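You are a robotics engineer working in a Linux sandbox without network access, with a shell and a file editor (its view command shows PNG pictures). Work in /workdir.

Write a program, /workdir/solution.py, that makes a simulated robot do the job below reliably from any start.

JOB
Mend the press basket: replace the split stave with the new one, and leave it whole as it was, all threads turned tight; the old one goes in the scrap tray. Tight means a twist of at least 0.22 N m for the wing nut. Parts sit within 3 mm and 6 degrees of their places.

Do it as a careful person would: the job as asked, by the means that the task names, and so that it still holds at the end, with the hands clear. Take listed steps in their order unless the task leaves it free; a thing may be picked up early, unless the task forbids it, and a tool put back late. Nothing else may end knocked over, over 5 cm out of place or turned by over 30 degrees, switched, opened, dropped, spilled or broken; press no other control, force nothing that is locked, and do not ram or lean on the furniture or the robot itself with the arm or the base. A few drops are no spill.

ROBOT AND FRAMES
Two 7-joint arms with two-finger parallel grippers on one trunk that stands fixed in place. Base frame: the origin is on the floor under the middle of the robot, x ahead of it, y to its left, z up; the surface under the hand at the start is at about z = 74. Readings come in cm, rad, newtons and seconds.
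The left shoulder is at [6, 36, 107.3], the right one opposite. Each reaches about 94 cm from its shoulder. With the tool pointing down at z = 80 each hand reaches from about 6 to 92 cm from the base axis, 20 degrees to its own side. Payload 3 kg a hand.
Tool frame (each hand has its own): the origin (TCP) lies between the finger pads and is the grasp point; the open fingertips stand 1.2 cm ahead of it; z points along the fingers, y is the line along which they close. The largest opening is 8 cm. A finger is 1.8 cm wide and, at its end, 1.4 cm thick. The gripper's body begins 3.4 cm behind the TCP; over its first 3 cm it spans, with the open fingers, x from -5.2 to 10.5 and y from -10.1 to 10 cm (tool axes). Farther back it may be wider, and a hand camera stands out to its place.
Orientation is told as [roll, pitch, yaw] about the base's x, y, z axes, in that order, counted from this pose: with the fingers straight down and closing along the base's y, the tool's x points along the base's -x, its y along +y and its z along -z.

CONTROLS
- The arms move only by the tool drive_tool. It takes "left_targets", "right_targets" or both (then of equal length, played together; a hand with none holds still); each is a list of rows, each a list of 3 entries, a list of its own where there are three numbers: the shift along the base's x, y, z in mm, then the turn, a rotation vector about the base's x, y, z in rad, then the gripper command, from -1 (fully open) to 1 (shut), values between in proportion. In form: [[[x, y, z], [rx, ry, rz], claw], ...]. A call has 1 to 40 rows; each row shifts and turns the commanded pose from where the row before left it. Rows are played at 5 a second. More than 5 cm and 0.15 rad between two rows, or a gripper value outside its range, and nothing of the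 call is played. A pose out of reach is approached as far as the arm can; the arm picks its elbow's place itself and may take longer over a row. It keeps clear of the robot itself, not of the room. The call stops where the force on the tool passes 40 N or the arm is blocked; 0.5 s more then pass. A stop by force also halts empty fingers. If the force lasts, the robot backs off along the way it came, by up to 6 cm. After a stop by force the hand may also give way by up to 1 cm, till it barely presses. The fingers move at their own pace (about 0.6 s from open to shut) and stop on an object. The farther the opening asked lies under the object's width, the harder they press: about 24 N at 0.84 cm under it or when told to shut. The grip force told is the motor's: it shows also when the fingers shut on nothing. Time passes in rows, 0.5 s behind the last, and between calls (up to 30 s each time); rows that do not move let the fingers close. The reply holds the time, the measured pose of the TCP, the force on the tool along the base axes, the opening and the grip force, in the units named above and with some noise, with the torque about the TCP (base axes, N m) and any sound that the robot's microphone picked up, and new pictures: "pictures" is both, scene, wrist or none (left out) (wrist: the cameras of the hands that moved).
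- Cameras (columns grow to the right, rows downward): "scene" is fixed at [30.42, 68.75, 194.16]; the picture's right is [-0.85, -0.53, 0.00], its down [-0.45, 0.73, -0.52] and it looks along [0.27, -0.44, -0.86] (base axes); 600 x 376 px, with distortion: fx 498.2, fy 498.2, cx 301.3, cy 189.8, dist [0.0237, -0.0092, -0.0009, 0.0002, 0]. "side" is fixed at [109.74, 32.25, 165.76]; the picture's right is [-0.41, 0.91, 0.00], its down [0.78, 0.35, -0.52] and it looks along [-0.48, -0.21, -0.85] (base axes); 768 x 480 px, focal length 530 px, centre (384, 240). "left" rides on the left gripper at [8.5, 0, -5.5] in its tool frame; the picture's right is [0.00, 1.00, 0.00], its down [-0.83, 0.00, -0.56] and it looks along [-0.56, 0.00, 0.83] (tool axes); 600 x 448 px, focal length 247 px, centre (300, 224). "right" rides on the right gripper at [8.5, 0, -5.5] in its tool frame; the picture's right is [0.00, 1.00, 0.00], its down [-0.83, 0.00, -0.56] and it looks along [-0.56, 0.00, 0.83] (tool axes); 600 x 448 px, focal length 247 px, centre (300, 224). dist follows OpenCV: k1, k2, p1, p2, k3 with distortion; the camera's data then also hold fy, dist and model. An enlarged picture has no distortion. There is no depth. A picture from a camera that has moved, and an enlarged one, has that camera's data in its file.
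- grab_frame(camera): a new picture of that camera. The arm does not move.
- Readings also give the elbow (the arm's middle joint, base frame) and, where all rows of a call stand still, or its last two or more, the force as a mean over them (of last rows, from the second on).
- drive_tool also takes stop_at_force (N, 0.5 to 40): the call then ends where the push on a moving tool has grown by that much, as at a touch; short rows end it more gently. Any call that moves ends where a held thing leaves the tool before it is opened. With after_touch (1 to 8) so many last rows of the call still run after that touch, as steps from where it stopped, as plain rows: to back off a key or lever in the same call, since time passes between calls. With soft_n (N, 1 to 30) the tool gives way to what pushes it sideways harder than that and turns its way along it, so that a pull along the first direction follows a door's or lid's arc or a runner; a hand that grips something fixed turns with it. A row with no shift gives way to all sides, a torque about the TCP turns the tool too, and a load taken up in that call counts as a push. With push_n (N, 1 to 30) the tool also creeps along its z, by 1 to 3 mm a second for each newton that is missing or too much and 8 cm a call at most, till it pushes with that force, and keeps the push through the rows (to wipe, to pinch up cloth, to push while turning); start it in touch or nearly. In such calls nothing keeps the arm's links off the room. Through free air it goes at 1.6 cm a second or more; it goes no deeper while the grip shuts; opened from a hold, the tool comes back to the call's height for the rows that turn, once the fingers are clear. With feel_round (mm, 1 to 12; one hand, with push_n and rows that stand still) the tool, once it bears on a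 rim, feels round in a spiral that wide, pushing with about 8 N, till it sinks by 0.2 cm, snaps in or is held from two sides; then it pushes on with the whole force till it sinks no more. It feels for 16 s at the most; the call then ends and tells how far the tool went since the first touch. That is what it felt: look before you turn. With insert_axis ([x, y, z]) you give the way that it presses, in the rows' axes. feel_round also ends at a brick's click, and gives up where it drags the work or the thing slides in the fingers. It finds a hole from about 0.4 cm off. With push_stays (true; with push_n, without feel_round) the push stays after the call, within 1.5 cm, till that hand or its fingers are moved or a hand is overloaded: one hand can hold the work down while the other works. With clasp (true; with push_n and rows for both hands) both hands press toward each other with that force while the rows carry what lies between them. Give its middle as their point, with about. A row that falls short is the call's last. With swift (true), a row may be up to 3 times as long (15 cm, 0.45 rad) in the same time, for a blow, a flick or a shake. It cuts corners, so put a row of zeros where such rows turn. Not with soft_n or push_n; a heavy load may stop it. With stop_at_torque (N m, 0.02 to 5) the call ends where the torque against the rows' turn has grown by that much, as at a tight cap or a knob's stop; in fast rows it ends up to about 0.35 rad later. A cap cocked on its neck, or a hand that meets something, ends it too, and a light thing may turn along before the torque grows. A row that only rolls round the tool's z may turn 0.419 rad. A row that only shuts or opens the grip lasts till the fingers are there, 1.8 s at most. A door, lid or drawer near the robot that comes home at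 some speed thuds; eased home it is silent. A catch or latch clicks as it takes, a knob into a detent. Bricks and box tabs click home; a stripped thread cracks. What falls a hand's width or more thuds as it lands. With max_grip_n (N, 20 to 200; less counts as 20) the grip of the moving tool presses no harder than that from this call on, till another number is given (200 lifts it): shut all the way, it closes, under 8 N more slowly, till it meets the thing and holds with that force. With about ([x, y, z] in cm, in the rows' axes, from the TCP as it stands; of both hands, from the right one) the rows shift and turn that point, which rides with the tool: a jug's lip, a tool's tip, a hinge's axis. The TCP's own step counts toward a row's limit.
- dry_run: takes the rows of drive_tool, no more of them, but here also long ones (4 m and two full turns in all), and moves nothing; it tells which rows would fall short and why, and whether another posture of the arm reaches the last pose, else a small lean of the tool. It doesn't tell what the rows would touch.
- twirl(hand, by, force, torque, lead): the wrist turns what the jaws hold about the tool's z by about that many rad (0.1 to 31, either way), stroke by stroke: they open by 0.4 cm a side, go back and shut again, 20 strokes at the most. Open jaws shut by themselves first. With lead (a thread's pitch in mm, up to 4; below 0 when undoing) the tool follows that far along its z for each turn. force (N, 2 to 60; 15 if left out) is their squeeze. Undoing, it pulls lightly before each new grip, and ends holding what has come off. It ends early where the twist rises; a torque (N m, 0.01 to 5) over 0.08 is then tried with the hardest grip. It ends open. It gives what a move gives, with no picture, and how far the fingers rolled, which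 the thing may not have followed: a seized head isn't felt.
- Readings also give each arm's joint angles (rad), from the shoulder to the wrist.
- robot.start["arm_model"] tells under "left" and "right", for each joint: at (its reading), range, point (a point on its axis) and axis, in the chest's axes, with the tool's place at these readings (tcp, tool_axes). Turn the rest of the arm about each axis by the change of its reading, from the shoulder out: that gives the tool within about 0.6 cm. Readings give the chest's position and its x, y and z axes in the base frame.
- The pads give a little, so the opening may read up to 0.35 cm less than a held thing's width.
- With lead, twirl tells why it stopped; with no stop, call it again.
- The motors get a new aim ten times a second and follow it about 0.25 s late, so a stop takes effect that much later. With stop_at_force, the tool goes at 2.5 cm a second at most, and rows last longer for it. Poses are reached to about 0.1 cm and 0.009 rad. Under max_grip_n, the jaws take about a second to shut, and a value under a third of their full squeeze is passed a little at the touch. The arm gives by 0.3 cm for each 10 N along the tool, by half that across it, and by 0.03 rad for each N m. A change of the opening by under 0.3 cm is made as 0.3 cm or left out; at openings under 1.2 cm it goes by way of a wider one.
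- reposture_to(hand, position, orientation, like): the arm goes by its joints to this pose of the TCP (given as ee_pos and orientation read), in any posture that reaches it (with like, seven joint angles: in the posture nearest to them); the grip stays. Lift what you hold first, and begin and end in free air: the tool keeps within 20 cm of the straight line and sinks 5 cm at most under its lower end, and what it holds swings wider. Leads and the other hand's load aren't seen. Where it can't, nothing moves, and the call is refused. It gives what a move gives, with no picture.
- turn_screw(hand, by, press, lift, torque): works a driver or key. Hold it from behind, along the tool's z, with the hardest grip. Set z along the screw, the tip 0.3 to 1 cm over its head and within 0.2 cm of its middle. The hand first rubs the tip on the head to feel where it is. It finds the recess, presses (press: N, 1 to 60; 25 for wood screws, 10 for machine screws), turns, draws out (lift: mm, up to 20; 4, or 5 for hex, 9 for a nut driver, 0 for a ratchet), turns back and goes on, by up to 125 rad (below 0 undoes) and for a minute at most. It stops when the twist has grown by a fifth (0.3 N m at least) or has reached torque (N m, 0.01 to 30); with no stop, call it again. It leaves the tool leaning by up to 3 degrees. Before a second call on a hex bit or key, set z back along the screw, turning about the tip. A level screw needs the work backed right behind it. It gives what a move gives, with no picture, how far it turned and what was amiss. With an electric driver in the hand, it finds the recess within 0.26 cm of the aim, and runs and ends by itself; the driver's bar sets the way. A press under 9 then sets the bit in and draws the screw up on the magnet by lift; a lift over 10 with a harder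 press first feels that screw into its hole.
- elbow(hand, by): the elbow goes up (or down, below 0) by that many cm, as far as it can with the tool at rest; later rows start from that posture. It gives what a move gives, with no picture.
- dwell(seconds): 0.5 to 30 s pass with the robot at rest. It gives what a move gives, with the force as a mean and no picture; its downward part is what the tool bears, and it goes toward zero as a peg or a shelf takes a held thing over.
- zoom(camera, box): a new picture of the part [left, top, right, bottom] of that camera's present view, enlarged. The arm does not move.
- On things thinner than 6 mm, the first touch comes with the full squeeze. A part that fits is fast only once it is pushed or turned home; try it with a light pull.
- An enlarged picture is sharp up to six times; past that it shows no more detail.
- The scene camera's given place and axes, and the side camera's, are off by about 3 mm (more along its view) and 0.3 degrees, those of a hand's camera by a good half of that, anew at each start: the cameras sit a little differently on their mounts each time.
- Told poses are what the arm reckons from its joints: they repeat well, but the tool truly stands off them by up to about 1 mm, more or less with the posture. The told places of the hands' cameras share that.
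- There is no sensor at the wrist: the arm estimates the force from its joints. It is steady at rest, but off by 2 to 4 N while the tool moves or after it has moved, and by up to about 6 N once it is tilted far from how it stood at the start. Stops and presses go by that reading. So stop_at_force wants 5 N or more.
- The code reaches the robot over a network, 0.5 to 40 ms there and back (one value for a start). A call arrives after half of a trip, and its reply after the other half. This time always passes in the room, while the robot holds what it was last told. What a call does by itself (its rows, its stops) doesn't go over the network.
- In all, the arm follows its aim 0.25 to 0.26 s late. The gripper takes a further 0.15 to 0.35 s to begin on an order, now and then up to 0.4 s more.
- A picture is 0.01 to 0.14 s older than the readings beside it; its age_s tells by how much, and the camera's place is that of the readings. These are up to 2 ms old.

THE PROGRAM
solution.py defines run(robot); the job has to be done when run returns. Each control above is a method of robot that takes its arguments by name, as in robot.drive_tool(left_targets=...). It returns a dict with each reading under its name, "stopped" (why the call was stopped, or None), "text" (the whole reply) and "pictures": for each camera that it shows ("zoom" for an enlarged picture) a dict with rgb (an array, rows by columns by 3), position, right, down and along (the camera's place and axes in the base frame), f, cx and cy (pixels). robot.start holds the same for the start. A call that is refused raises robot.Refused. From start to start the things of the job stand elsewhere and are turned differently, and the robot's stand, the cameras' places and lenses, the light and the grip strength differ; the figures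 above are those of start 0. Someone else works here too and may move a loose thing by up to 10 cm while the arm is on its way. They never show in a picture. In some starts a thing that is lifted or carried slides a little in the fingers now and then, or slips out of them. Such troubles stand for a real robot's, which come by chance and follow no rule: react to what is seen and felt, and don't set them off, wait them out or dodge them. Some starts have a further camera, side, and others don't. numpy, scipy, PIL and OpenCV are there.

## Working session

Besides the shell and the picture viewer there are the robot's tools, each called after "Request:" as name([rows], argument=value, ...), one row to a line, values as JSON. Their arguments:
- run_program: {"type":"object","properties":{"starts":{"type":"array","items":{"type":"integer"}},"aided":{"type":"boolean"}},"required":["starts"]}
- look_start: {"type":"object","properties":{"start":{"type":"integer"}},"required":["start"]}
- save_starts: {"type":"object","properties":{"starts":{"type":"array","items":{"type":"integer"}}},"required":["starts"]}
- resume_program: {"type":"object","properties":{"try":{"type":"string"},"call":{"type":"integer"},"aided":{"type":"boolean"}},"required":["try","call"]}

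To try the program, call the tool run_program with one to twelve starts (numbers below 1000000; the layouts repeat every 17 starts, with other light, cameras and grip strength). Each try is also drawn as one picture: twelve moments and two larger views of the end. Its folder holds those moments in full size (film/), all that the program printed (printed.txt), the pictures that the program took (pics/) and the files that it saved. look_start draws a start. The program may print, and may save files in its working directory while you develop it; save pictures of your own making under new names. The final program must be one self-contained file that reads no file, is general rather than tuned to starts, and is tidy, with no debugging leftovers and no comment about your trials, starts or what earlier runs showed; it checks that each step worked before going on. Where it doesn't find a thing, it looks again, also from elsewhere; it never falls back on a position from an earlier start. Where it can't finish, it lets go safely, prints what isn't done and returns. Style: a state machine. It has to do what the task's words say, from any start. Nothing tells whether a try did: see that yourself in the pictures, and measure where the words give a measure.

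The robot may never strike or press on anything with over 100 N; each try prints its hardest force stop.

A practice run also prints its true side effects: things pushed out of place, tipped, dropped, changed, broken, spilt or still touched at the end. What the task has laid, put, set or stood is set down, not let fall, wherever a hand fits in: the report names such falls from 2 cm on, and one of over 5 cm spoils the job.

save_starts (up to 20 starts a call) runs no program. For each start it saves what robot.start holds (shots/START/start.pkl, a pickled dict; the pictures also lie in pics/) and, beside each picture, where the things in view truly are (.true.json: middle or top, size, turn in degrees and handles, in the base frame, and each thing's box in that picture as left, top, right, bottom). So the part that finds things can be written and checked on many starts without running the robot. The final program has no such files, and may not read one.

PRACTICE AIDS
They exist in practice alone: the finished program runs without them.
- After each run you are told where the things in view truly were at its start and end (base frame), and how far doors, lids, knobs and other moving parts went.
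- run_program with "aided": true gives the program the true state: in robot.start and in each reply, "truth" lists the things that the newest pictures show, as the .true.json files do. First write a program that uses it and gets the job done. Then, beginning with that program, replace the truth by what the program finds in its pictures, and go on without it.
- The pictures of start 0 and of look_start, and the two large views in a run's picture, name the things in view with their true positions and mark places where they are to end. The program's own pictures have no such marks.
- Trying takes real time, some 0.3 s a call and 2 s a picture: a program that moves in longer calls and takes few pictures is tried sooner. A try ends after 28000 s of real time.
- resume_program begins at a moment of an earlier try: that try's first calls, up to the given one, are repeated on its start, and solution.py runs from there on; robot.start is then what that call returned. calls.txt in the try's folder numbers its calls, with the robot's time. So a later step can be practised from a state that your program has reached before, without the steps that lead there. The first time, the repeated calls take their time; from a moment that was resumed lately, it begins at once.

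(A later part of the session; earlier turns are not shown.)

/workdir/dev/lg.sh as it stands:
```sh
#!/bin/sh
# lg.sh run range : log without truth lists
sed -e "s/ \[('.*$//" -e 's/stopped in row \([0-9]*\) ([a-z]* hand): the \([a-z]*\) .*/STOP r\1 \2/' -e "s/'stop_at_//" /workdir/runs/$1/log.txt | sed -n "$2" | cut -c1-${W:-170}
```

```bash
cd /workdir && for s in 8 10; do n=$(grep -n "== set_new_stave" runs/012_start$s/log.txt | head -1 | cut -d: -f1); W=175 dev/lg.sh 012_start$s "$n,$((n+52))p"; echo; done
```

```text
== set_new_stave
== pick_up new stave
      -> choose_grip [left; grip([0.0, 0.0, 8.9] yaw 180.0 tilt 180.0 w1.2 usual True)]  0.1s
#142 r t 342.2 [36.03, -44.93, 111.99] [-0.005, 0.002, 0.003] F [-0.9, -0.4, -0.2] T -0.02 w 2.79 q7 -0.042   
#143 l t 345.1 [62.37, 37.51, 89.6] [-0.002, 0.002, -1.059] F [0.2, -1.0, 0.3] T 0.05 w 3.88 q7 -1.141   
#144 look still_there f 596
      fit_shape still_there [62.5, 38.06, 74.98] yaw -61.4 tilt 0.2 sup 0.87 n 78  0.0s
      fit_shape still_there [62.51, 38.05, 74.95] yaw -61.3 tilt 0.2 sup 0.92 n 76  0.0s
      -> still_there True  0.1s
#145 l t 346.5 [62.52, 38.04, 89.57] [-0.002, 0.002, -1.068] F [-0.3, -1.8, 1.5] T 0.02 w 3.37 q7 -1.161   
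#146 l t 349.5 [62.54, 38.12, 83.87] [-0.002, 0.002, -1.068] F [-0.6, -1.3, 0.1] T 0.23 w 3.37 q7 -1.183 {force': 9}  
#147 l t 351.0 [62.54, 38.12, 83.86] [-0.002, 0.002, -1.068] F [-0.5, -1.4, 0.2] T 0.23 w 1.19 q7 -1.183   
#148 l t 353.0 [62.5, 38.06, 86.45] [-0.002, 0.002, -1.068] F [0.2, -2.2, -0.6] T -0.05 w 1.19 q7 -1.171 {force': 12}  
#149 l t 353.9 [62.5, 38.05, 88.42] [-0.002, 0.002, -1.068] F [-0.5, -0.9, 0.0] T -0.08 w 1.19 q7 -1.162   
#150 look check_hold f 436
      fit_about refit [62.49, 37.85, 79.31] yaw -61.1 tilt 0.2 sup 0.93 n 81  0.0s
      -> check_hold True ([-0.19, -0.09, 9.11], [-0.001, -0.006, -0.001]) 0.0s
#151 l t 356.3 [57.68, 15.77, 90.77] [0.0, 0.005, -1.379] F [-0.4, -0.9, 0.5] T -0.11 w 1.19 q7 -0.993   
#152 look sight f 247
      fit_shape sight [70.72, 18.13, 73.87] yaw -78.7 tilt 0.0 sup 0.81 n 1079  0.0s
      fit_shape sight [70.72, 18.13, 73.86] yaw -78.7 tilt 0.0 sup 0.81 n 1079  0.0s
#153 l t 357.8 [65.11, 17.22, 90.56] [0.0, 0.005, -1.377] F [0.5, -0.8, 0.3] T 0.04 w 1.19 q7 -1.075   
#154 look sight f 247
      fit_shape sight [70.74, 18.12, 73.86] yaw -78.9 tilt 0.0 sup 0.79 n 1095  0.0s
      fit_shape sight [70.74, 18.12, 73.86] yaw -78.9 tilt 0.0 sup 0.79 n 1095  0.0s
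#155 look check_hold f 443
      fit_about refit [65.04, 17.13, 81.43] yaw -78.6 tilt 0.5 sup 0.83 n 82  0.0s
      -> check_hold True ([-0.12, -0.09, 9.13], [-0.001, 0.003, -0.005]) 0.0s
#156 l t 358.8 [65.14, 17.12, 90.52] [0.001, -0.003, -1.377] F [0.8, -1.9, -0.2] T -0.01 w 1.19 q7 -1.08   
#157 l t 362.3 [65.15, 17.26, 85.11] [0.002, 0.0, -1.377] F [0.0, -1.3, -0.3] T 0.01 w 1.19 q7 -1.079 {force': 8} STOP r12 force
      -> lower 1.12  0.0s
#158 l t 363.0 [65.1, 17.11, 85.62] [0.002, 0.002, -1.379] F [-0.3, 0.3, -0.5] T -0.22 w 1.19 q7 -1.075   
#159 l t 363.8 [65.1, 17.16, 85.61] [-0.005, -0.009, -1.386] F [-0.5, -1.8, -1.6] T -0.31 w 1.19 q7 -1.094   
#160 l t 364.7 [65.05, 17.24, 84.89] [-0.002, 0.0, -1.383] F [0.1, 0.5, 1.5] T -0.12 w 1.19 q7 -1.084 {force': 8}  
#161 l t 366.6 [65.06, 17.22, 84.07] [-0.003, -0.002, -1.383] F [1.0, -1.0, 0.4] T 0.02 w 1.19 q7 -1.086 {force': 6} STOP r7 force
      -> lower 0.08  0.0s
#162 l t 368.5 [65.03, 17.22, 88.58] [-0.002, -0.002, -1.383] F [1.2, -0.9, -1.0] T -0.12 w 2.79 q7 -1.082   
== straighten_staves
#163 l t 371.3 [70.7, 18.07, 94.99] [-0.007, -0.004, -0.267] F [-1.3, -1.6, -0.3] T 0.09 w 2.79 q7 -0.065   
#164 look sight f 275
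      fit_shape sight [70.7, 18.1, 73.86] yaw -78.8 tilt 0.0 sup 0.78 n 1339  0.1s
      fit_shape sight [70.7, 18.1, 73.86] yaw -78.8 tilt 0.0 sup 0.78 n 1339  0.0s
      best_fit measure_on_basket [64.98, 16.95, 74.87] yaw -80.6 tilt 0.2 sup 0.90 n 75  0.0s
      -> measure_stave [0.9; 0.06]  0.0s
      best_fit measure_on_basket [73.54, 13.05, 74.88] yaw 29.6 tilt 0.3 sup 0.98 n 95  0.0s
      -> measure_stave [0.98; 0.07]  0.0s
      best_fit measure_on_basket [75.97, 15.68, 74.87] yaw 64.3 tilt 0.3 sup 0.94 n 71  0.0s
      -> measure_stave [0.94; 0.06]  0.0s
      best_fit measure_on_basket [76.39, 19.19, 74.86] yaw 100.8 tilt 0.1 sup 0.87 n 71  0.0s
      -> measure_stave [0.87; 0.04]  0.0s
      best_fit measure_on_basket [74.65, 22.32, 74.87] yaw 137.7 tilt 0.2 sup 0.86 n 87  0.0s
      -> measure_stave [0.86; 0.03]  0.0s
      best_fit measure_on_basket [71.4, 23.85, 74.87] yaw 172.7 tilt 0.0 sup 0.89 n 77  0.0s

== set_new_stave
== pick_up new stave
      -> choose_grip [left; grip([0.0, 0.0, 8.9] yaw 180.0 tilt 180.0 w1.2 usual True)]  0.1s
#147 r t 356.0 [35.94, -45.03, 111.96] [0.0, -0.003, -0.002] F [0.2, 0.3, -0.2] T 0.0 w 2.79 q7 -0.138   
#148 l t 359.9 [66.8, 27.33, 89.17] [0.0, 0.002, -1.979] F [-0.2, -0.2, -1.4] T 0.09 w 3.88 q7 -1.887   
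#149 look still_there f 596
      fit_shape still_there [66.71, 27.19, 74.96] yaw -114.4 tilt 0.2 sup 0.89 n 79  0.0s
      fit_shape still_there [66.72, 27.24, 75.02] yaw -114.5 tilt 0.2 sup 0.91 n 79  0.0s
      -> still_there True  0.1s
#150 l t 361.3 [66.78, 27.26, 89.18] [0.0, 0.002, -1.997] F [-0.3, -0.6, -1.2] T 0.1 w 3.35 q7 -1.901   
#151 l t 364.0 [66.73, 27.26, 83.89] [0.0, 0.002, -1.997] F [0.7, -0.9, -0.2] T 0.13 w 3.35 q7 -1.909 {force': 9}  
#152 l t 365.4 [66.73, 27.25, 83.89] [0.0, 0.002, -1.997] F [0.8, -0.8, -0.2] T 0.15 w 1.18 q7 -1.909   
#153 l t 367.3 [66.74, 27.25, 86.43] [0.0, 0.002, -1.997] F [2.9, 0.9, -3.4] T -0.11 w 1.21 q7 -1.902 {force': 12}  
#154 l t 368.2 [66.71, 27.27, 88.44] [0.0, 0.002, -1.997] F [2.4, 0.5, -3.1] T 0.0 w 1.21 q7 -1.897   
#155 look check_hold f 434
      fit_about refit [66.7, 27.28, 79.64] yaw -114.5 tilt 0.1 sup 0.88 n 77  0.0s
      -> check_hold True ([-0.01, -0.01, 8.8], [0.001, -0.003, 0.001]) 0.0s
#156 l t 370.8 [56.29, 1.58, 90.36] [0.0, 0.002, -1.618] F [1.7, 1.2, -2.5] T 0.06 w 1.21 q7 -1.035   
#157 look sight f 247
      fit_shape sight [69.87, 1.18, 74.19] yaw 87.3 tilt 0.0 sup 0.76 n 1010  0.0s
      fit_shape sight [69.86, 1.18, 74.2] yaw 87.3 tilt 0.0 sup 0.76 n 1010  0.0s
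#158 l t 372.2 [64.05, 1.47, 90.49] [0.002, 0.003, -1.611] F [1.0, -0.1, -2.0] T 0.05 w 1.21 q7 -1.107   
#159 look sight f 247
      fit_shape sight [69.82, 1.29, 74.22] yaw 87.2 tilt 0.0 sup 0.77 n 1106  0.0s
      fit_shape sight [69.82, 1.29, 74.22] yaw 87.2 tilt 0.0 sup 0.77 n 1107  0.0s
#160 look check_hold f 432
      fit_about refit [64.16, 1.67, 81.76] yaw -92.4 tilt 0.4 sup 0.86 n 81  0.0s
      -> check_hold True ([0.17, 0.09, 8.73], [0.001, 0.005, 0.001]) 0.0s
#161 l t 373.1 [63.97, 1.45, 90.54] [0.0, -0.005, -1.62] F [1.9, 1.0, -2.2] T 0.16 w 1.21 q7 -1.121   
#162 l t 376.4 [64.06, 1.52, 85.15] [0.0, -0.005, -1.62] F [0.5, 0.5, 0.5] T 0.21 w 1.21 q7 -1.124 {force': 8} STOP r12 force
      -> lower 1.2  0.0s
#163 l t 377.1 [63.98, 1.45, 85.64] [0.0, -0.005, -1.62] F [0.8, 0.2, -2.4] T -0.08 w 1.21 q7 -1.122   
#164 l t 377.8 [63.87, 1.46, 85.62] [0.0, -0.005, -1.62] F [1.6, -0.1, -1.7] T -0.1 w 1.21 q7 -1.121   
#165 l t 378.7 [63.85, 1.55, 84.73] [0.005, -0.005, -1.618] F [2.8, -0.7, -0.6] T 0.19 w 1.21 q7 -1.119 {force': 8}  
#166 l t 380.6 [63.91, 1.53, 84.08] [0.0, -0.005, -1.62] F [0.3, -0.6, -1.7] T 0.21 w 1.21 q7 -1.121 {force': 6} STOP r7 force
      -> lower 0.13  0.0s
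#167 l t 382.6 [63.78, 1.56, 88.56] [0.0, -0.005, -1.62] F [1.4, 1.1, -2.1] T -0.17 w 2.79 q7 -1.114   
== straighten_staves
#168 l t 385.3 [69.77, 1.25, 95.03] [0.002, -0.002, -0.496] F [0.8, -1.0, -1.7] T 0.09 w 2.79 q7 -0.084   
#169 look sight f 247
      fit_shape sight [69.8, 1.28, 74.21] yaw 87.2 tilt 0.0 sup 0.80 n 1341  0.1s
      fit_shape sight [69.8, 1.28, 74.21] yaw 87.3 tilt 0.0 sup 0.80 n 1341  0.0s
      best_fit measure_on_basket [63.99, 1.56, 75.22] yaw -94.4 tilt 0.2 sup 0.89 n 75  0.0s
      -> measure_stave [0.89; 0.05]  0.0s
      best_fit measure_on_basket [68.27, 6.89, 75.22] yaw -164.8 tilt 0.1 sup 0.89 n 70  0.0s
      -> measure_stave [0.89; 0.02]  0.0s
      best_fit measure_on_basket [65.26, 4.94, 75.22] yaw -128.6 tilt 0.2 sup 0.92 n 79  0.0s
      -> measure_stave [0.92; 0.02]  0.0s
      best_fit measure_on_basket [63.99, 1.56, 75.22] yaw -94.4 tilt 0.2 sup 0.89 n 75  0.0s
      -> measure_stave [0.89; 0.05]  0.0s
      best_fit measure_on_basket [64.96, -1.89, 75.22] yaw -56.1 tilt 0.1 sup 0.87 n 64  0.0s
      -> measure_stave [0.87; 0.02]  0.0s
      best_fit measure_on_basket [67.77, -4.13, 75.22] yaw -21.0 tilt 0.2 sup 0.90 n 88  0.0s
```

```bash
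cd /workdir && grep -n "== unscrew" runs/012_start6/log.txt; n=$(grep -n "== unscrew" runs/012_start6/log.txt | sed -n 2p | cut -d: -f1); W=150 dev/lg.sh 012_start6 "$n,$((n+62))p"
```

```text
9:== unscrew
86:== unscrew
149:== unscrew
== unscrew
#59 r t 141.9 [36.01, -44.96, 112.17] [0.0, -0.004, 0.002] F [1.3, 1.0, -1.4] T -0.05 w 5.73 q7 -0.618   
== calibrate
#60 l t 146.0 [71.62, -2.77, 95.17] [0.005, -0.002, -0.532] F [0.3, -1.3, 0.2] T -0.06 w 8.0 q7 0.033   
#61 look sight f 294
      fit_shape sight [74.4, -4.36, 74.1] yaw -119.1 tilt 0.0 sup 0.84 n 1279  0.1s
      fit_shape sight [74.4, -4.36, 74.09] yaw -119.1 tilt 0.0 sup 0.84 n 1279  0.0s
#62 l t 147.9 [71.68, -2.75, 95.19] [-0.002, 0.013, -1.833] F [0.1, -1.9, -0.5] T -0.03 w 8.0 q7 -1.194   
#63 look turned_views f 282
#64 l t 150.0 [71.67, -2.75, 95.16] [-0.004, 0.0, 0.464] F [1.8, 0.6, -1.4] T 0.01 w 8.0 q7 0.972   
#65 look turned_views f 287
      fit_shape calibrate [74.28, -4.33, 74.16] yaw -119.1 tilt 0.0 sup 0.86 n 3579 [0.0057, 0.0075, -0.136, 0.0014, -0.0015, -0.0012] 0.2s
#66 l t 154.7 [78.5, 3.17, 91.19] [-0.007, 0.005, -2.078] F [-0.4, 0.3, -1.6] T -0.07 w 8.0 q7 -1.571   
#67 look sight f 294
      fit_shape sight [74.27, -4.32, 74.12] yaw -119.1 tilt 0.0 sup 0.86 n 1283  0.1s
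      fit_shape sight [74.27, -4.32, 74.11] yaw -119.1 tilt 0.0 sup 0.86 n 1284  0.1s
#68 look sight_nut f 761
      best_fit measure_on_basket [78.46, 3.18, 85.55] yaw -119.1 tilt 0.0 sup 0.96 n 156  0.1s
#69 l t 156.4 [78.48, 3.16, 91.21] [0.002, 0.003, -2.077] F [2.8, -0.3, 0.6] T -0.1 w 5.7 q7 -1.566   
#70 l t 158.5 [78.48, 3.13, 87.24] [0.0, 0.003, -2.077] F [0.3, -1.3, -0.6] T 0.06 w 5.7 q7 -1.562 {force': 9}  
#71 l t 160.2 [78.42, 3.15, 87.27] [0.0, 0.003, -2.077] F [-1.5, 1.3, 0.8] T 0.01 w 1.68 q7 -1.56   
#72 l t 162.7 [78.69, 3.25, 87.29] [0.005, -0.007, -0.375] F [7.4, -2.2, -1.0] T -0.23 w 1.68 q7 0.068 {torque': 1.1}  
#73 l t 165.0 [78.46, 3.11, 91.2] [0.0, 0.0, -0.38] F [-0.3, -0.5, 1.0] T 0.07 w 5.68 q7 0.061   
#74 l t 168.1 [78.51, 3.15, 91.16] [0.002, 0.004, -1.948] F [0.9, 0.1, -1.6] T 0.18 w 5.68 q7 -1.447   
#75 look sight f 293
      fit_shape sight [74.28, -4.34, 74.14] yaw -119.0 tilt 0.0 sup 0.88 n 1181  0.1s
      fit_shape sight [74.28, -4.34, 74.14] yaw -119.0 tilt 0.0 sup 0.88 n 1181  0.0s
#76 look sight_nut f 757
      best_fit measure_on_basket [78.46, 3.18, 85.6] yaw 158.4 tilt 0.0 sup 0.97 n 201  0.1s
#77 l t 169.3 [78.42, 3.22, 91.15] [-0.001, -0.005, -1.948] F [1.4, 0.0, -2.1] T 0.03 w 5.68 q7 -1.449   
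#78 l t 171.4 [78.43, 3.19, 87.33] [-0.001, -0.005, -1.948] F [1.1, 0.6, 0.3] T 0.06 w 5.68 q7 -1.445 {force': 9}  
#79 l t 173.4 [78.44, 3.19, 87.35] [-0.001, -0.005, -1.948] F [0.2, 0.7, 0.3] T 0.08 w 4.13 q7 -1.445   
#80 l t 179.3 [78.41, 3.28, 87.36] [0.0, -0.001, -2.782] F [-3.5, 4.1, 1.2] T -0.06 w 4.13 q7 -2.243   
#81 l t 185.7 [78.41, 3.27, 87.41] [0.0, -0.001, -2.784] F [-4.3, 4.1, 0.5] T 0.03 w 4.13 q7 -2.244   
#82 l t 192.1 [78.43, 3.29, 87.49] [0.0, -0.005, -2.784] F [-3.2, 3.2, -0.6] T 0.1 w 4.13 q7 -2.248   
#83 l t 198.7 [78.39, 3.27, 87.57] [-0.002, -0.002, -2.784] F [0.0, 1.1, -1.0] T 0.13 w 4.13 q7 -2.244   
#84 l t 205.2 [78.37, 3.32, 87.68] [-0.003, -0.002, -2.782] F [-0.6, 3.0, -0.3] T 0.08 w 4.13 q7 -2.243   
#85 l t 211.7 [78.4, 3.35, 87.68] [-0.004, -0.007, -2.785] F [-0.6, 2.4, -0.6] T 0.18 w 4.13 q7 -2.25   
#86 l t 218.0 [78.42, 3.35, 87.77] [-0.002, -0.007, -2.782] F [0.1, 3.2, 0.5] T 0.1 w 4.13 q7 -2.246   
#87 l t 224.4 [78.43, 3.39, 87.81] [-0.004, -0.005, -2.782] F [1.7, 1.0, -0.8] T 0.02 w 4.13 q7 -2.248   
#88 l t 226.7 [78.73, 3.61, 87.85] [0.001, -0.012, 0.363] F [8.3, 5.9, -1.3] T 0.05 w 4.13 q7 0.768   
#89 l t 227.6 [78.73, 3.61, 87.85] [0.001, -0.012, 0.363] F [9.8, 4.8, -4.2] T 0.05 w 4.13 q7 0.768   
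#90 l t 228.3 [78.73, 3.61, 87.85] [0.001, -0.012, 0.363] F [8.6, 5.4, -1.3] T 0.04 w 4.13 q7 0.768   
      -> nut_comes_off False  0.0s
#91 l t 232.4 [78.39, 3.44, 87.86] [-0.005, -0.005, -2.779] F [-2.3, 5.9, 1.1] T -0.18 w 4.13 q7 -2.244   
#92 l t 234.8 [78.74, 3.73, 87.92] [0.002, -0.007, 0.363] F [6.7, 7.6, -0.5] T 0.13 w 4.14 q7 0.766   
#93 l t 235.8 [78.74, 3.72, 87.92] [0.002, -0.009, 0.363] F [7.6, 6.4, -3.7] T 0.1 w 4.13 q7 0.766   
#94 l t 236.5 [78.74, 3.73, 87.92] [0.002, -0.009, 0.363] F [6.8, 6.7, -0.5] T 0.09 w 4.13 q7 0.764   
      -> nut_comes_off False  0.0s
#95 l t 240.9 [78.44, 3.53, 87.96] [-0.004, -0.005, -2.784] F [0.2, 7.6, 0.1] T 0.04 w 4.13 q7 -2.248   
#96 l t 243.4 [78.77, 3.79, 88.04] [0.002, -0.007, 0.361] F [4.4, 10.2, 2.4] T 0.03 w 4.13 q7 0.763   
#97 l t 244.3 [78.77, 3.79, 88.04] [0.002, -0.005, 0.361] F [7.5, 8.2, -1.8] T 0.0 w 4.13 q7 0.763   
#98 l t 245.0 [78.77, 3.79, 88.04] [0.002, -0.005, 0.361] F [5.0, 10.0, 2.5] T 0.04 w 4.14 q7 0.763   
      -> nut_comes_off False  0.0s
#99 l t 249.6 [78.45, 3.49, 87.99] [-0.003, -0.005, -2.784] F [-1.7, 6.1, 0.9] T 0.08 w 4.13 q7 -2.25   
#100 l t 251.9 [78.8, 3.99, 88.07] [0.009, -0.015, 0.363] F [7.2, 13.0, 1.1] T -0.13 w 4.14 q7 0.768   
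!! nut_comes_off the left arm fell short of its pose
!! unscrew the left arm fell short of its pose
== recover
#101 l t 254.2 [78.43, 3.16, 92.56] [0.002, -0.003, 0.363] F [0.4, 0.9, -1.5] T 0.12 w 5.73 q7 0.773   
!! recover the left arm fell short of its pose
== recover
#102 l t 256.1 [78.41, 3.12, 96.99] [0.002, -0.003, 0.363] F [0.1, 0.1, -1.4] T 0.04 w 7.33 q7 0.777   
```

```bash
cd /workdir && n=$(grep -n "== tighten" runs/012_start6/log.txt | sed -n 1p | cut -d: -f1); W=140 dev/lg.sh 012_start6 "$((n+6)),$((n+48))p"
```

```text
      best_fit measure_on_basket [70.35, -11.34, 86.41] yaw -118.7 tilt 0.0 sup 0.95 n 158  0.1s
#216 r t 456.5 [70.39, -11.35, 91.93] [-0.002, 0.0, 1.073] F [-0.3, 1.2, -1.7] T 0.0 w 5.73 q7 -0.29   
#217 r t 458.6 [70.36, -11.31, 88.04] [-0.002, 0.0, 1.073] F [-0.7, 2.2, -0.7] T -0.04 w 5.73 q7 -0.274 {force': 9}  
#218 r t 460.1 [70.41, -11.34, 88.04] [-0.003, 0.001, 1.066] F [1.4, 1.3, -1.0] T 0.01 w 1.68 q7 -0.265   
#219 r t 460.8 [70.41, -11.32, 88.02] [-0.003, 0.001, 1.066] F [-0.9, 0.8, 1.3] T 0.0 w 1.68 q7 -0.267   
#220 r t 462.3 [70.38, -11.27, 87.98] [0.004, -0.003, -0.421] F [2.8, 3.1, -0.5] T 0.12 w 1.68 q7 1.127 {torque': 0.45}  
#221 r t 466.8 [70.39, -11.29, 88.1] [0.0, 0.004, 2.719] F [2.9, 2.3, 0.3] T 0.06 w 1.68 q7 -1.834   
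#222 r t 469.1 [70.45, -11.31, 87.99] [0.003, -0.002, -0.426] F [2.9, 1.6, -1.1] T -0.04 w 1.68 q7 1.136 {torque': 0.45}  
#223 r t 474.6 [70.39, -11.29, 87.99] [-0.002, 0.003, 2.726] F [1.4, 2.3, -1.4] T 0.0 w 1.68 q7 -1.84   
#224 r t 476.9 [70.43, -11.31, 87.9] [0.004, 0.0, -0.42] F [1.8, 4.6, -2.0] T -0.09 w 1.68 q7 1.131 {torque': 0.45}  
#225 r t 481.7 [70.39, -11.28, 87.92] [-0.002, 0.003, 2.724] F [1.8, 3.4, -0.3] T 0.05 w 1.68 q7 -1.84   
#226 r t 484.0 [70.46, -11.32, 87.83] [0.005, -0.002, -0.419] F [2.4, 2.9, -1.2] T -0.07 w 1.68 q7 1.126 {torque': 0.45}  
#227 r t 488.8 [70.42, -11.29, 87.87] [0.0, 0.004, 2.725] F [1.8, 3.8, 0.5] T 0.09 w 1.68 q7 -1.836   
#228 r t 491.1 [70.46, -11.32, 87.79] [0.005, -0.002, -0.422] F [0.7, 3.6, 1.4] T -0.12 w 1.68 q7 1.138 {torque': 0.45}  
#229 r t 496.3 [70.44, -11.3, 87.8] [0.0, 0.002, 2.726] F [1.9, 3.7, 1.0] T -0.05 w 1.68 q7 -1.84   
#230 r t 498.6 [70.43, -11.31, 87.71] [0.005, 0.002, -0.422] F [0.9, 4.3, 0.6] T -0.2 w 1.68 q7 1.138 {torque': 0.45}  
#231 r t 503.1 [70.38, -11.28, 87.69] [0.0, 0.004, 2.717] F [-1.1, 1.9, 1.3] T -0.07 w 1.68 q7 -1.827   
#232 r t 505.5 [70.47, -11.34, 87.64] [0.007, -0.004, -0.421] F [3.3, 3.9, -1.5] T 0.0 w 1.68 q7 1.141 {torque': 0.45}  
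#233 r t 510.0 [70.38, -11.29, 87.7] [0.001, 0.004, 2.719] F [-0.9, 0.4, 1.3] T -0.06 w 1.68 q7 -1.827   
#234 r t 512.3 [70.45, -11.34, 87.63] [0.004, -0.005, -0.423] F [3.3, 2.7, -0.2] T 0.04 w 1.68 q7 1.148 {torque': 0.45}  
#235 r t 517.7 [70.43, -11.31, 87.57] [0.0, 0.004, 2.724] F [1.3, 3.8, 0.7] T 0.02 w 1.68 q7 -1.833   
#236 r t 520.0 [70.42, -11.3, 87.5] [0.004, 0.002, -0.422] F [-1.5, 2.2, -1.3] T 0.08 w 1.68 q7 1.141 {torque': 0.45}  
#237 r t 524.7 [70.37, -11.27, 87.53] [0.002, 0.005, 2.723] F [-0.7, 0.8, -0.2] T -0.04 w 1.68 q7 -1.826   
#238 r t 527.0 [70.47, -11.33, 87.46] [0.005, -0.002, -0.428] F [4.1, 3.0, -1.5] T 0.02 w 1.68 q7 1.157 {torque': 0.45}  
#239 r t 532.1 [70.35, -11.28, 87.52] [0.002, 0.0, 2.724] F [-2.4, 2.7, 0.4] T 0.02 w 1.68 q7 -1.831   
#240 r t 536.0 [70.49, -11.32, 87.44] [0.004, 0.0, -0.422] F [3.3, 3.9, -0.1] T -0.04 w 1.68 q7 1.154 {torque': 0.45}  
#241 r t 541.1 [70.34, -11.27, 87.39] [0.0, 0.002, 2.726] F [-3.2, 0.5, 1.4] T 0.01 w 1.68 q7 -1.829   
#242 r t 545.1 [70.48, -11.35, 87.33] [0.005, -0.002, -0.42] F [4.2, 2.4, -1.5] T -0.02 w 1.68 q7 1.155 {torque': 0.45}  
#243 r t 549.8 [70.43, -11.32, 87.39] [-0.003, 0.002, 2.718] F [-2.4, 0.9, 0.4] T 0.07 w 1.68 q7 -1.822   
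#244 r t 553.4 [70.33, -11.32, 87.3] [0.004, 0.002, 0.052] F [-1.7, 2.5, -0.2] T 0.07 w 1.62 q7 0.712 {torque': 0.45} STOP r15 torque
#245 r t 554.3 [70.36, -11.33, 87.3] [0.007, 0.003, 0.007] F [-0.7, 2.3, -1.3] T 0.27 w 1.65 q7 0.752   
#246 r t 555.2 [70.38, -11.33, 87.3] [0.007, 0.003, -0.031] F [0.4, 1.9, -1.2] T 0.47 w 1.68 q7 0.787   
#247 r t 556.1 [70.4, -11.34, 87.28] [0.007, 0.003, -0.08] F [-0.6, 0.4, -0.9] T 0.71 w 1.71 q7 0.833   
#248 r t 557.0 [70.4, -11.34, 87.28] [0.007, 0.003, -0.105] F [-0.2, 0.2, -0.5] T 0.74 w 1.73 q7 0.855   
      -> nip_up 0.63  0.0s
#249 r t 558.7 [70.4, -11.38, 91.19] [0.007, 0.003, -0.124] F [-1.1, 1.1, -2.3] T -0.05 w 5.73 q7 0.848   
== check_nut
#250 r t 559.6 [70.4, -11.35, 91.19] [0.002, -0.005, -0.105] F [-1.0, 0.7, -1.3] T 0.07 w 5.73 q7 0.836   
#251 look sight f 247
      fit_shape sight [74.46, -3.74, 74.2] yaw -118.4 tilt 0.0 sup 0.73 n 1123  0.1s
      fit_shape sight [74.46, -3.74, 74.2] yaw -118.3 tilt 0.0 sup 0.73 n 1122  0.0s
#252 look sight_nut f 759
      best_fit measure_on_basket [70.31, -11.29, 85.67] yaw -150.3 tilt 0.0 sup 0.98 n 188  0.1s
```

```bash
cd /workdir && n=$(grep -n "== park_nut" runs/012_start4/log.txt | sed -n 1p | cut -d: -f1); W=190 dev/lg.sh 012_start4 "$n,$((n+75))p" | grep -v "fit_\|choose_place\|free_spot" | head -60; grep -n -i "reach\|short" runs/012_start4/calls.txt | head
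```

```text
== park_nut
== park
#50 l t 129.9 [64.97, 37.86, 79.55] [0.01, 0.002, 0.782] F [1.6, 1.1, -0.7] T -0.05 w 4.15 q7 0.665   
#51 look check_hold f 571
      -> check_hold True ([0.06, 0.13, 1.67], [0.007, -0.001, -1.634]) 0.0s
#52 l t 130.7 [65.11, 37.99, 79.55] [0.002, 0.002, 0.73] F [0.2, 1.8, -0.5] T -0.04 w 4.15 q7 0.611   
#53 l t 132.6 [65.14, 37.92, 76.33] [0.002, 0.002, 0.723] F [-0.2, 1.5, -0.9] T -0.14 w 4.15 q7 0.597 {force': 8}  
#54 l t 134.5 [65.14, 37.91, 75.58] [0.003, 0.002, 0.723] F [0.0, 1.3, 0.3] T -0.13 w 4.15 q7 0.595 {force': 6} STOP r7 force
      -> lower 0.06  0.0s
#55 l t 136.4 [65.11, 37.96, 80.04] [0.003, 0.002, 0.723] F [0.1, 0.7, -1.2] T 0.02 w 5.74 q7 0.606   
== unscrew
#56 l t 141.0 [80.62, 9.76, 90.79] [-0.005, 0.005, -1.333] F [0.4, 1.4, -1.2] T -0.01 w 5.74 q7 -0.922   
#57 look sight f 247
#58 look sight_nut f 754
      best_fit measure_on_basket [80.64, 9.85, 85.29] yaw 104.0 tilt 0.0 sup 0.97 n 155  0.1s
#59 l t 142.2 [80.68, 9.88, 90.79] [0.0, -0.002, -1.323] F [0.7, 1.1, 0.6] T -0.18 w 5.74 q7 -0.913   
#60 l t 144.3 [80.71, 9.91, 87.11] [0.0, -0.002, -1.323] F [-1.6, 1.8, 1.2] T 0.16 w 5.74 q7 -0.911 {force': 9}  
#61 l t 145.8 [80.72, 9.93, 87.08] [0.0, -0.002, -1.323] F [-0.2, 1.7, 1.4] T 0.13 w 1.71 q7 -0.911   
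#62 l t 148.4 [80.57, 9.69, 87.12] [0.0, -0.002, 0.379] F [0.2, -2.8, 0.9] T 0.0 w 1.71 q7 0.712 {torque': 1.1}  
#63 l t 150.1 [80.64, 9.87, 90.9] [0.002, -0.002, 0.373] F [-0.2, 1.7, 1.7] T -0.1 w 5.71 q7 0.707   
#64 l t 153.2 [80.68, 9.93, 91.1] [0.004, 0.002, -1.187] F [-0.4, 2.9, -1.7] T 0.07 w 5.71 q7 -0.787   
#65 look sight f 247
#66 look sight_nut f 769
      best_fit measure_on_basket [80.65, 9.83, 85.31] yaw -158.4 tilt 0.0 sup 0.98 n 204  0.1s
#67 l t 154.4 [80.69, 9.76, 91.15] [-0.005, -0.002, -1.196] F [-0.6, 2.0, 0.1] T 0.12 w 5.71 q7 -0.798   
#68 l t 156.8 [80.62, 9.83, 87.07] [-0.005, -0.002, -1.196] F [-0.4, 1.8, 0.6] T 0.14 w 5.71 q7 -0.794 {force': 9}  
#69 l t 158.6 [80.66, 9.85, 87.09] [-0.004, -0.002, -1.194] F [1.8, 2.0, 0.5] T 0.11 w 4.12 q7 -0.792   
#70 l t 164.4 [80.66, 9.71, 87.04] [0.0, -0.003, -2.7] F [2.2, -4.1, -0.2] T 0.07 w 4.12 q7 -2.234   
#71 l t 170.9 [80.66, 9.7, 87.08] [-0.001, 0.0, -2.697] F [0.1, -3.5, -0.5] T 0.1 w 4.12 q7 -2.231   
#72 l t 177.3 [80.66, 9.7, 87.2] [-0.001, 0.0, -2.698] F [3.7, -2.2, -0.3] T 0.12 w 4.12 q7 -2.234   
#73 l t 183.8 [80.64, 9.7, 87.25] [-0.002, -0.002, -2.697] F [0.7, -2.5, -0.4] T 0.05 w 4.12 q7 -2.234   
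#74 l t 190.2 [80.65, 9.68, 87.3] [0.002, -0.005, -2.7] F [3.3, -1.4, 0.2] T -0.03 w 4.12 q7 -2.239   
#75 l t 195.9 [80.66, 9.72, 87.42] [-0.002, -0.002, -2.698] F [2.2, -1.7, 0.5] T -0.07 w 4.12 q7 -2.238   
#76 l t 202.3 [80.7, 9.74, 87.44] [-0.002, -0.002, -2.696] F [5.4, -2.5, -0.1] T 0.03 w 4.12 q7 -2.229   
#77 l t 204.7 [80.58, 9.67, 87.49] [-0.001, -0.005, 0.449] F [-3.5, -0.4, 1.3] T 0.19 w 4.12 q7 0.775   
#78 l t 205.6 [80.58, 9.67, 87.49] [-0.001, -0.003, 0.449] F [-2.6, -0.5, -1.9] T 0.18 w 4.12 q7 0.775   
#79 l t 206.3 [80.58, 9.67, 87.49] [-0.001, -0.003, 0.449] F [-3.2, -0.2, -0.3] T 0.17 w 4.12 q7 0.775   
      -> nut_comes_off False  0.0s
#80 l t 211.1 [80.64, 9.69, 87.51] [-0.002, -0.002, -2.697] F [1.4, -2.6, -0.1] T -0.07 w 4.12 q7 -2.231   
#81 l t 213.4 [80.6, 9.69, 87.59] [-0.002, -0.007, 0.448] F [0.7, -1.6, 0.3] T -0.02 w 4.12 q7 0.771   
#82 l t 214.3 [80.6, 9.69, 87.59] [-0.002, -0.007, 0.448] F [1.6, -2.0, -2.6] T -0.02 w 4.12 q7 0.771   
#83 l t 215.0 [80.6, 9.69, 87.59] [-0.002, -0.007, 0.448] F [0.5, -1.6, 0.4] T -0.02 w 4.12 q7 0.771   
      -> nut_comes_off False  0.0s
#84 l t 219.8 [80.61, 9.68, 87.54] [0.002, -0.005, -2.693] F [1.3, -1.5, 0.2] T 0.0 w 4.12 q7 -2.229   
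#85 l t 222.1 [80.57, 9.67, 87.6] [0.0, 0.0, 0.454] F [-5.0, -0.7, 0.7] T -0.11 w 4.12 q7 0.773   
#86 l t 223.0 [80.57, 9.67, 87.6] [0.0, 0.0, 0.454] F [-4.3, -1.1, -0.5] T -0.11 w 4.12 q7 0.773   
#87 l t 223.8 [80.57, 9.67, 87.6] [0.0, 0.0, 0.454] F [-4.7, -0.8, 0.9] T -0.12 w 4.12 q7 0.773   
      -> nut_comes_off False  0.0s
#88 l t 228.4 [80.68, 9.71, 87.61] [0.0, 0.0, -2.696] F [2.6, -1.2, 0.8] T 0.11 w 4.15 q7 -2.234   
#89 l t 230.7 [80.46, 9.6, 87.64] [0.0, 0.0, 0.447] F [-6.7, -1.0, -0.6] T 0.16 w 4.15 q7 0.782   
#90 l t 231.6 [80.46, 9.6, 87.64] [0.0, 0.0, 0.447] F [-6.5, -0.7, -2.0] T 0.17 w 4.15 q7 0.78   
#91 l t 232.4 [80.46, 9.6, 87.64] [0.0, 0.0, 0.447] F [-6.3, -0.7, -0.4] T 0.16 w 4.15 q7 0.78   
      -> nut_comes_off False  0.0s
#92 l t 237.2 [80.66, 9.7, 87.59] [-0.002, -0.003, -2.697] F [5.2, -1.0, 0.8] T -0.05 w 4.21 q7 -2.227   
#93 l t 239.5 [80.49, 9.61, 87.67] [-0.002, 0.0, 0.447] F [-3.2, -1.2, 1.6] T -0.06 w 4.21 q7 0.775   
#94 l t 240.4 [80.49, 9.61, 87.68] [-0.002, 0.002, 0.447] F [-2.6, -1.2, 0.3] T -0.06 w 4.21 q7 0.775   
#95 l t 241.2 [80.49, 9.61, 87.68] [-0.002, 0.0, 0.447] F [-3.3, -1.1, 1.4] T -0.06 w 4.21 q7 0.775   
      -> nut_comes_off False  0.0s
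#96 l t 245.8 [80.67, 9.72, 87.68] [-0.002, -0.002, -2.698] F [2.8, -1.8, 1.7] T 0.03 w 4.21 q7 -2.231   
#97 l t 248.1 [80.49, 9.59, 87.66] [-0.005, 0.002, 0.45] F [-2.7, -0.9, 2.7] T -0.05 w 4.21 q7 0.77   
```

```bash
cd /workdir && n=$(grep -n "== park_nut" runs/012_start4/log.txt | sed -n 2p | cut -d: -f1); W=150 dev/lg.sh 012_start4 "$((n-3)),$((n+70))p" | grep -v "fit_\|choose_place\|free_spot\|^!! park\|== park$" | head -42; grep -rh -i "out of reach\|fell short\|falls short" runs/012_start4/*.txt | grep -v "arm fell short" | cut -c1-300 | head -5
```

```text
#106 l t 267.0 [80.55, 9.63, 87.8] [-0.002, -0.004, 0.45] F [-4.0, -0.2, -0.1] T -0.14 w 4.21 q7 0.782   
#107 l t 268.7 [80.62, 9.78, 89.16] [-0.002, -0.005, 0.449] F [0.7, 2.0, -0.4] T -0.2 w 4.21 q7 0.778 {force': 8}  
      -> nut_comes_off True  0.0s
== park_nut
#108 l t 270.1 [81.36, 7.02, 90.36] [-0.002, -0.005, 0.449] F [1.1, 0.2, -1.3] T 0.13 w 4.21 q7 0.813   ['left hand out of reach, approached as far as
== recover
#109 l t 270.8 [81.36, 7.02, 90.37] [-0.002, -0.005, 0.449] F [1.1, 0.2, -1.1] T 0.15 w 4.21 q7 0.813   
== park_nut
#110 l t 271.8 [81.28, 6.93, 90.38] [-0.002, -0.005, 0.449] F [0.8, 1.2, -0.5] T 0.05 w 4.21 q7 0.815   ['left hand out of reach, approached as far as
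== recover
#111 l t 272.5 [81.27, 6.94, 90.37] [-0.002, -0.005, 0.449] F [0.7, 1.3, -0.5] T 0.04 w 4.21 q7 0.815   
#112 l t 273.5 [81.21, 6.71, 90.35] [-0.002, -0.005, 0.449] F [1.3, 1.2, -0.9] T 0.0 w 4.21 q7 0.817   ['left hand out of reach, approached as far as 
!! recover the left arm fell short of its pose
== recover
#113 l t 274.3 [81.21, 6.73, 90.34] [-0.002, -0.005, 0.449] F [1.3, 1.3, -1.0] T 0.02 w 4.21 q7 0.817   
== park_nut
#114 l t 275.3 [81.2, 6.46, 90.37] [-0.004, -0.007, 0.449] F [0.2, 1.4, -0.7] T 0.1 w 4.21 q7 0.82   ['left hand out of reach, approached as far as th
== recover
#115 l t 276.0 [81.22, 6.47, 90.4] [-0.004, -0.007, 0.449] F [0.1, 1.3, -0.7] T 0.1 w 4.21 q7 0.82   
#116 l t 277.0 [81.07, 6.32, 90.37] [-0.001, -0.005, 0.449] F [-0.7, 1.0, 0.6] T 0.01 w 4.21 q7 0.824   ['left hand out of reach, approached as far as
!! recover the left arm fell short of its pose
== recover
#117 l t 277.7 [81.09, 6.32, 90.41] [-0.003, -0.007, 0.449] F [-0.6, 1.0, 0.6] T 0.02 w 4.21 q7 0.824   
== park_nut
#118 l t 280.8 [64.02, -0.03, 79.59] [-0.003, -0.003, 0.26] F [-0.3, 1.2, 0.0] T -0.04 w 4.21 q7 0.843   
#119 look check_hold f 571
      -> check_hold True ([0.02, 0.12, 1.59], [-0.015, -0.006, -1.583]) 0.0s
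#120 l t 281.6 [64.06, -0.1, 79.58] [-0.011, -0.009, 0.251] F [-0.4, 1.4, -0.4] T -0.09 w 4.21 q7 0.834   
#121 l t 283.6 [64.04, -0.05, 76.19] [-0.011, -0.009, 0.251] F [-1.1, 0.4, 0.7] T 0.0 w 4.21 q7 0.834 {force': 8}  
#122 l t 285.6 [64.13, -0.1, 75.47] [-0.011, -0.009, 0.251] F [0.0, 1.7, 0.7] T 0.09 w 4.21 q7 0.834 {force': 6} STOP r8 force
      -> lower 0.03  0.0s
#123 l t 287.5 [64.03, -0.02, 79.94] [-0.011, -0.009, 0.251] F [1.4, 2.0, -0.1] T -0.03 w 5.8 q7 0.833   
== lift_hoop
      -> choose_grip [left; grip([0.0, 5.8, 1.45] yaw -0.0 tilt 180.0 w2.3 usual True)]  0.1s
#124 l t 291.5 [72.92, 16.85, 89.52] [-0.005, -0.002, -1.332] F [-1.7, 0.1, 1.5] T 0.19 w 5.8 q7 -0.934   
#125 look sight f 247
      best_fit measure_on_basket [78.45, 18.14, 83.63] yaw 103.2 tilt 0.0 sup 0.94 n 408  0.0s
#126 l t 293.0 [72.83, 16.74, 89.51] [0.003, 0.004, -1.341] F [-1.5, 1.4, 1.7] T 0.13 w 4.49 q7 -0.934   
#127 l t 295.4 [72.8, 16.73, 85.07] [0.002, 0.004, -1.341] F [-2.3, 0.4, 1.5] T 0.1 w 4.49 q7 -0.922 {force': 9}  
#128 l t 296.7 [72.82, 16.73, 85.05] [0.002, 0.004, -1.339] F [-1.6, 0.8, 1.1] T 0.07 w 2.26 q7 -0.922   
#129 l t 298.6 [72.76, 16.81, 87.64] [-0.002, 0.003, -1.341] F [-0.2, 1.3, -2.0] T -0.06 w 2.26 q7 -0.932 {force': 12}  
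== park_hoop
#108 l t 270.1 [81.36, 7.02, 90.36] [-0.002, -0.005, 0.449] F [1.1, 0.2, -1.3] T 0.13 w 4.21 q7 0.813   ['left hand out of reach, approached as far as the arm can: row 2 (row 2: the arm is stretched; short by 1.0 cm and 0.0 rad)']
#110 l t 271.8 [81.28, 6.93, 90.38] [-0.002, -0.005, 0.449] F [0.8, 1.2, -0.5] T 0.05 w 4.21 q7 0.815   ['left hand out of reach, approached as far as the arm can: row 2 (row 2: the arm is stretched; short by 0.9 cm and 0.0 rad)']
#112 l t 273.5 [81.21, 6.71, 90.35] [-0.002, -0.005, 0.449] F [1.3, 1.2, -0.9] T 0.0 w 4.21 q7 0.817   ['left hand out of reach, approached as far as the arm can: row 2 (row 2: the arm is stretched; short by 0.8 cm and 0.0 rad)']
#114 l t 275.3 [81.2, 6.46, 90.37] [-0.004, -0.007, 0.449] F [0.2, 1.4, -0.7] T 0.1 w 4.21 q7 0.82   ['left hand out of reach, approached as far as the arm can: row 2 (row 2: the arm is stretched; short by 0.5 cm and 0.0 rad)']
#116 l t 277.0 [81.07, 6.32, 90.37] [-0.001, -0.005, 0.449] F [-0.7, 1.0, 0.6] T 0.01 w 4.21 q7 0.824   ['left hand out of reach, approached as far as the arm can: row 2 (row 2: the arm is stretched; short by 0.4 cm and 0.0 rad)']
```

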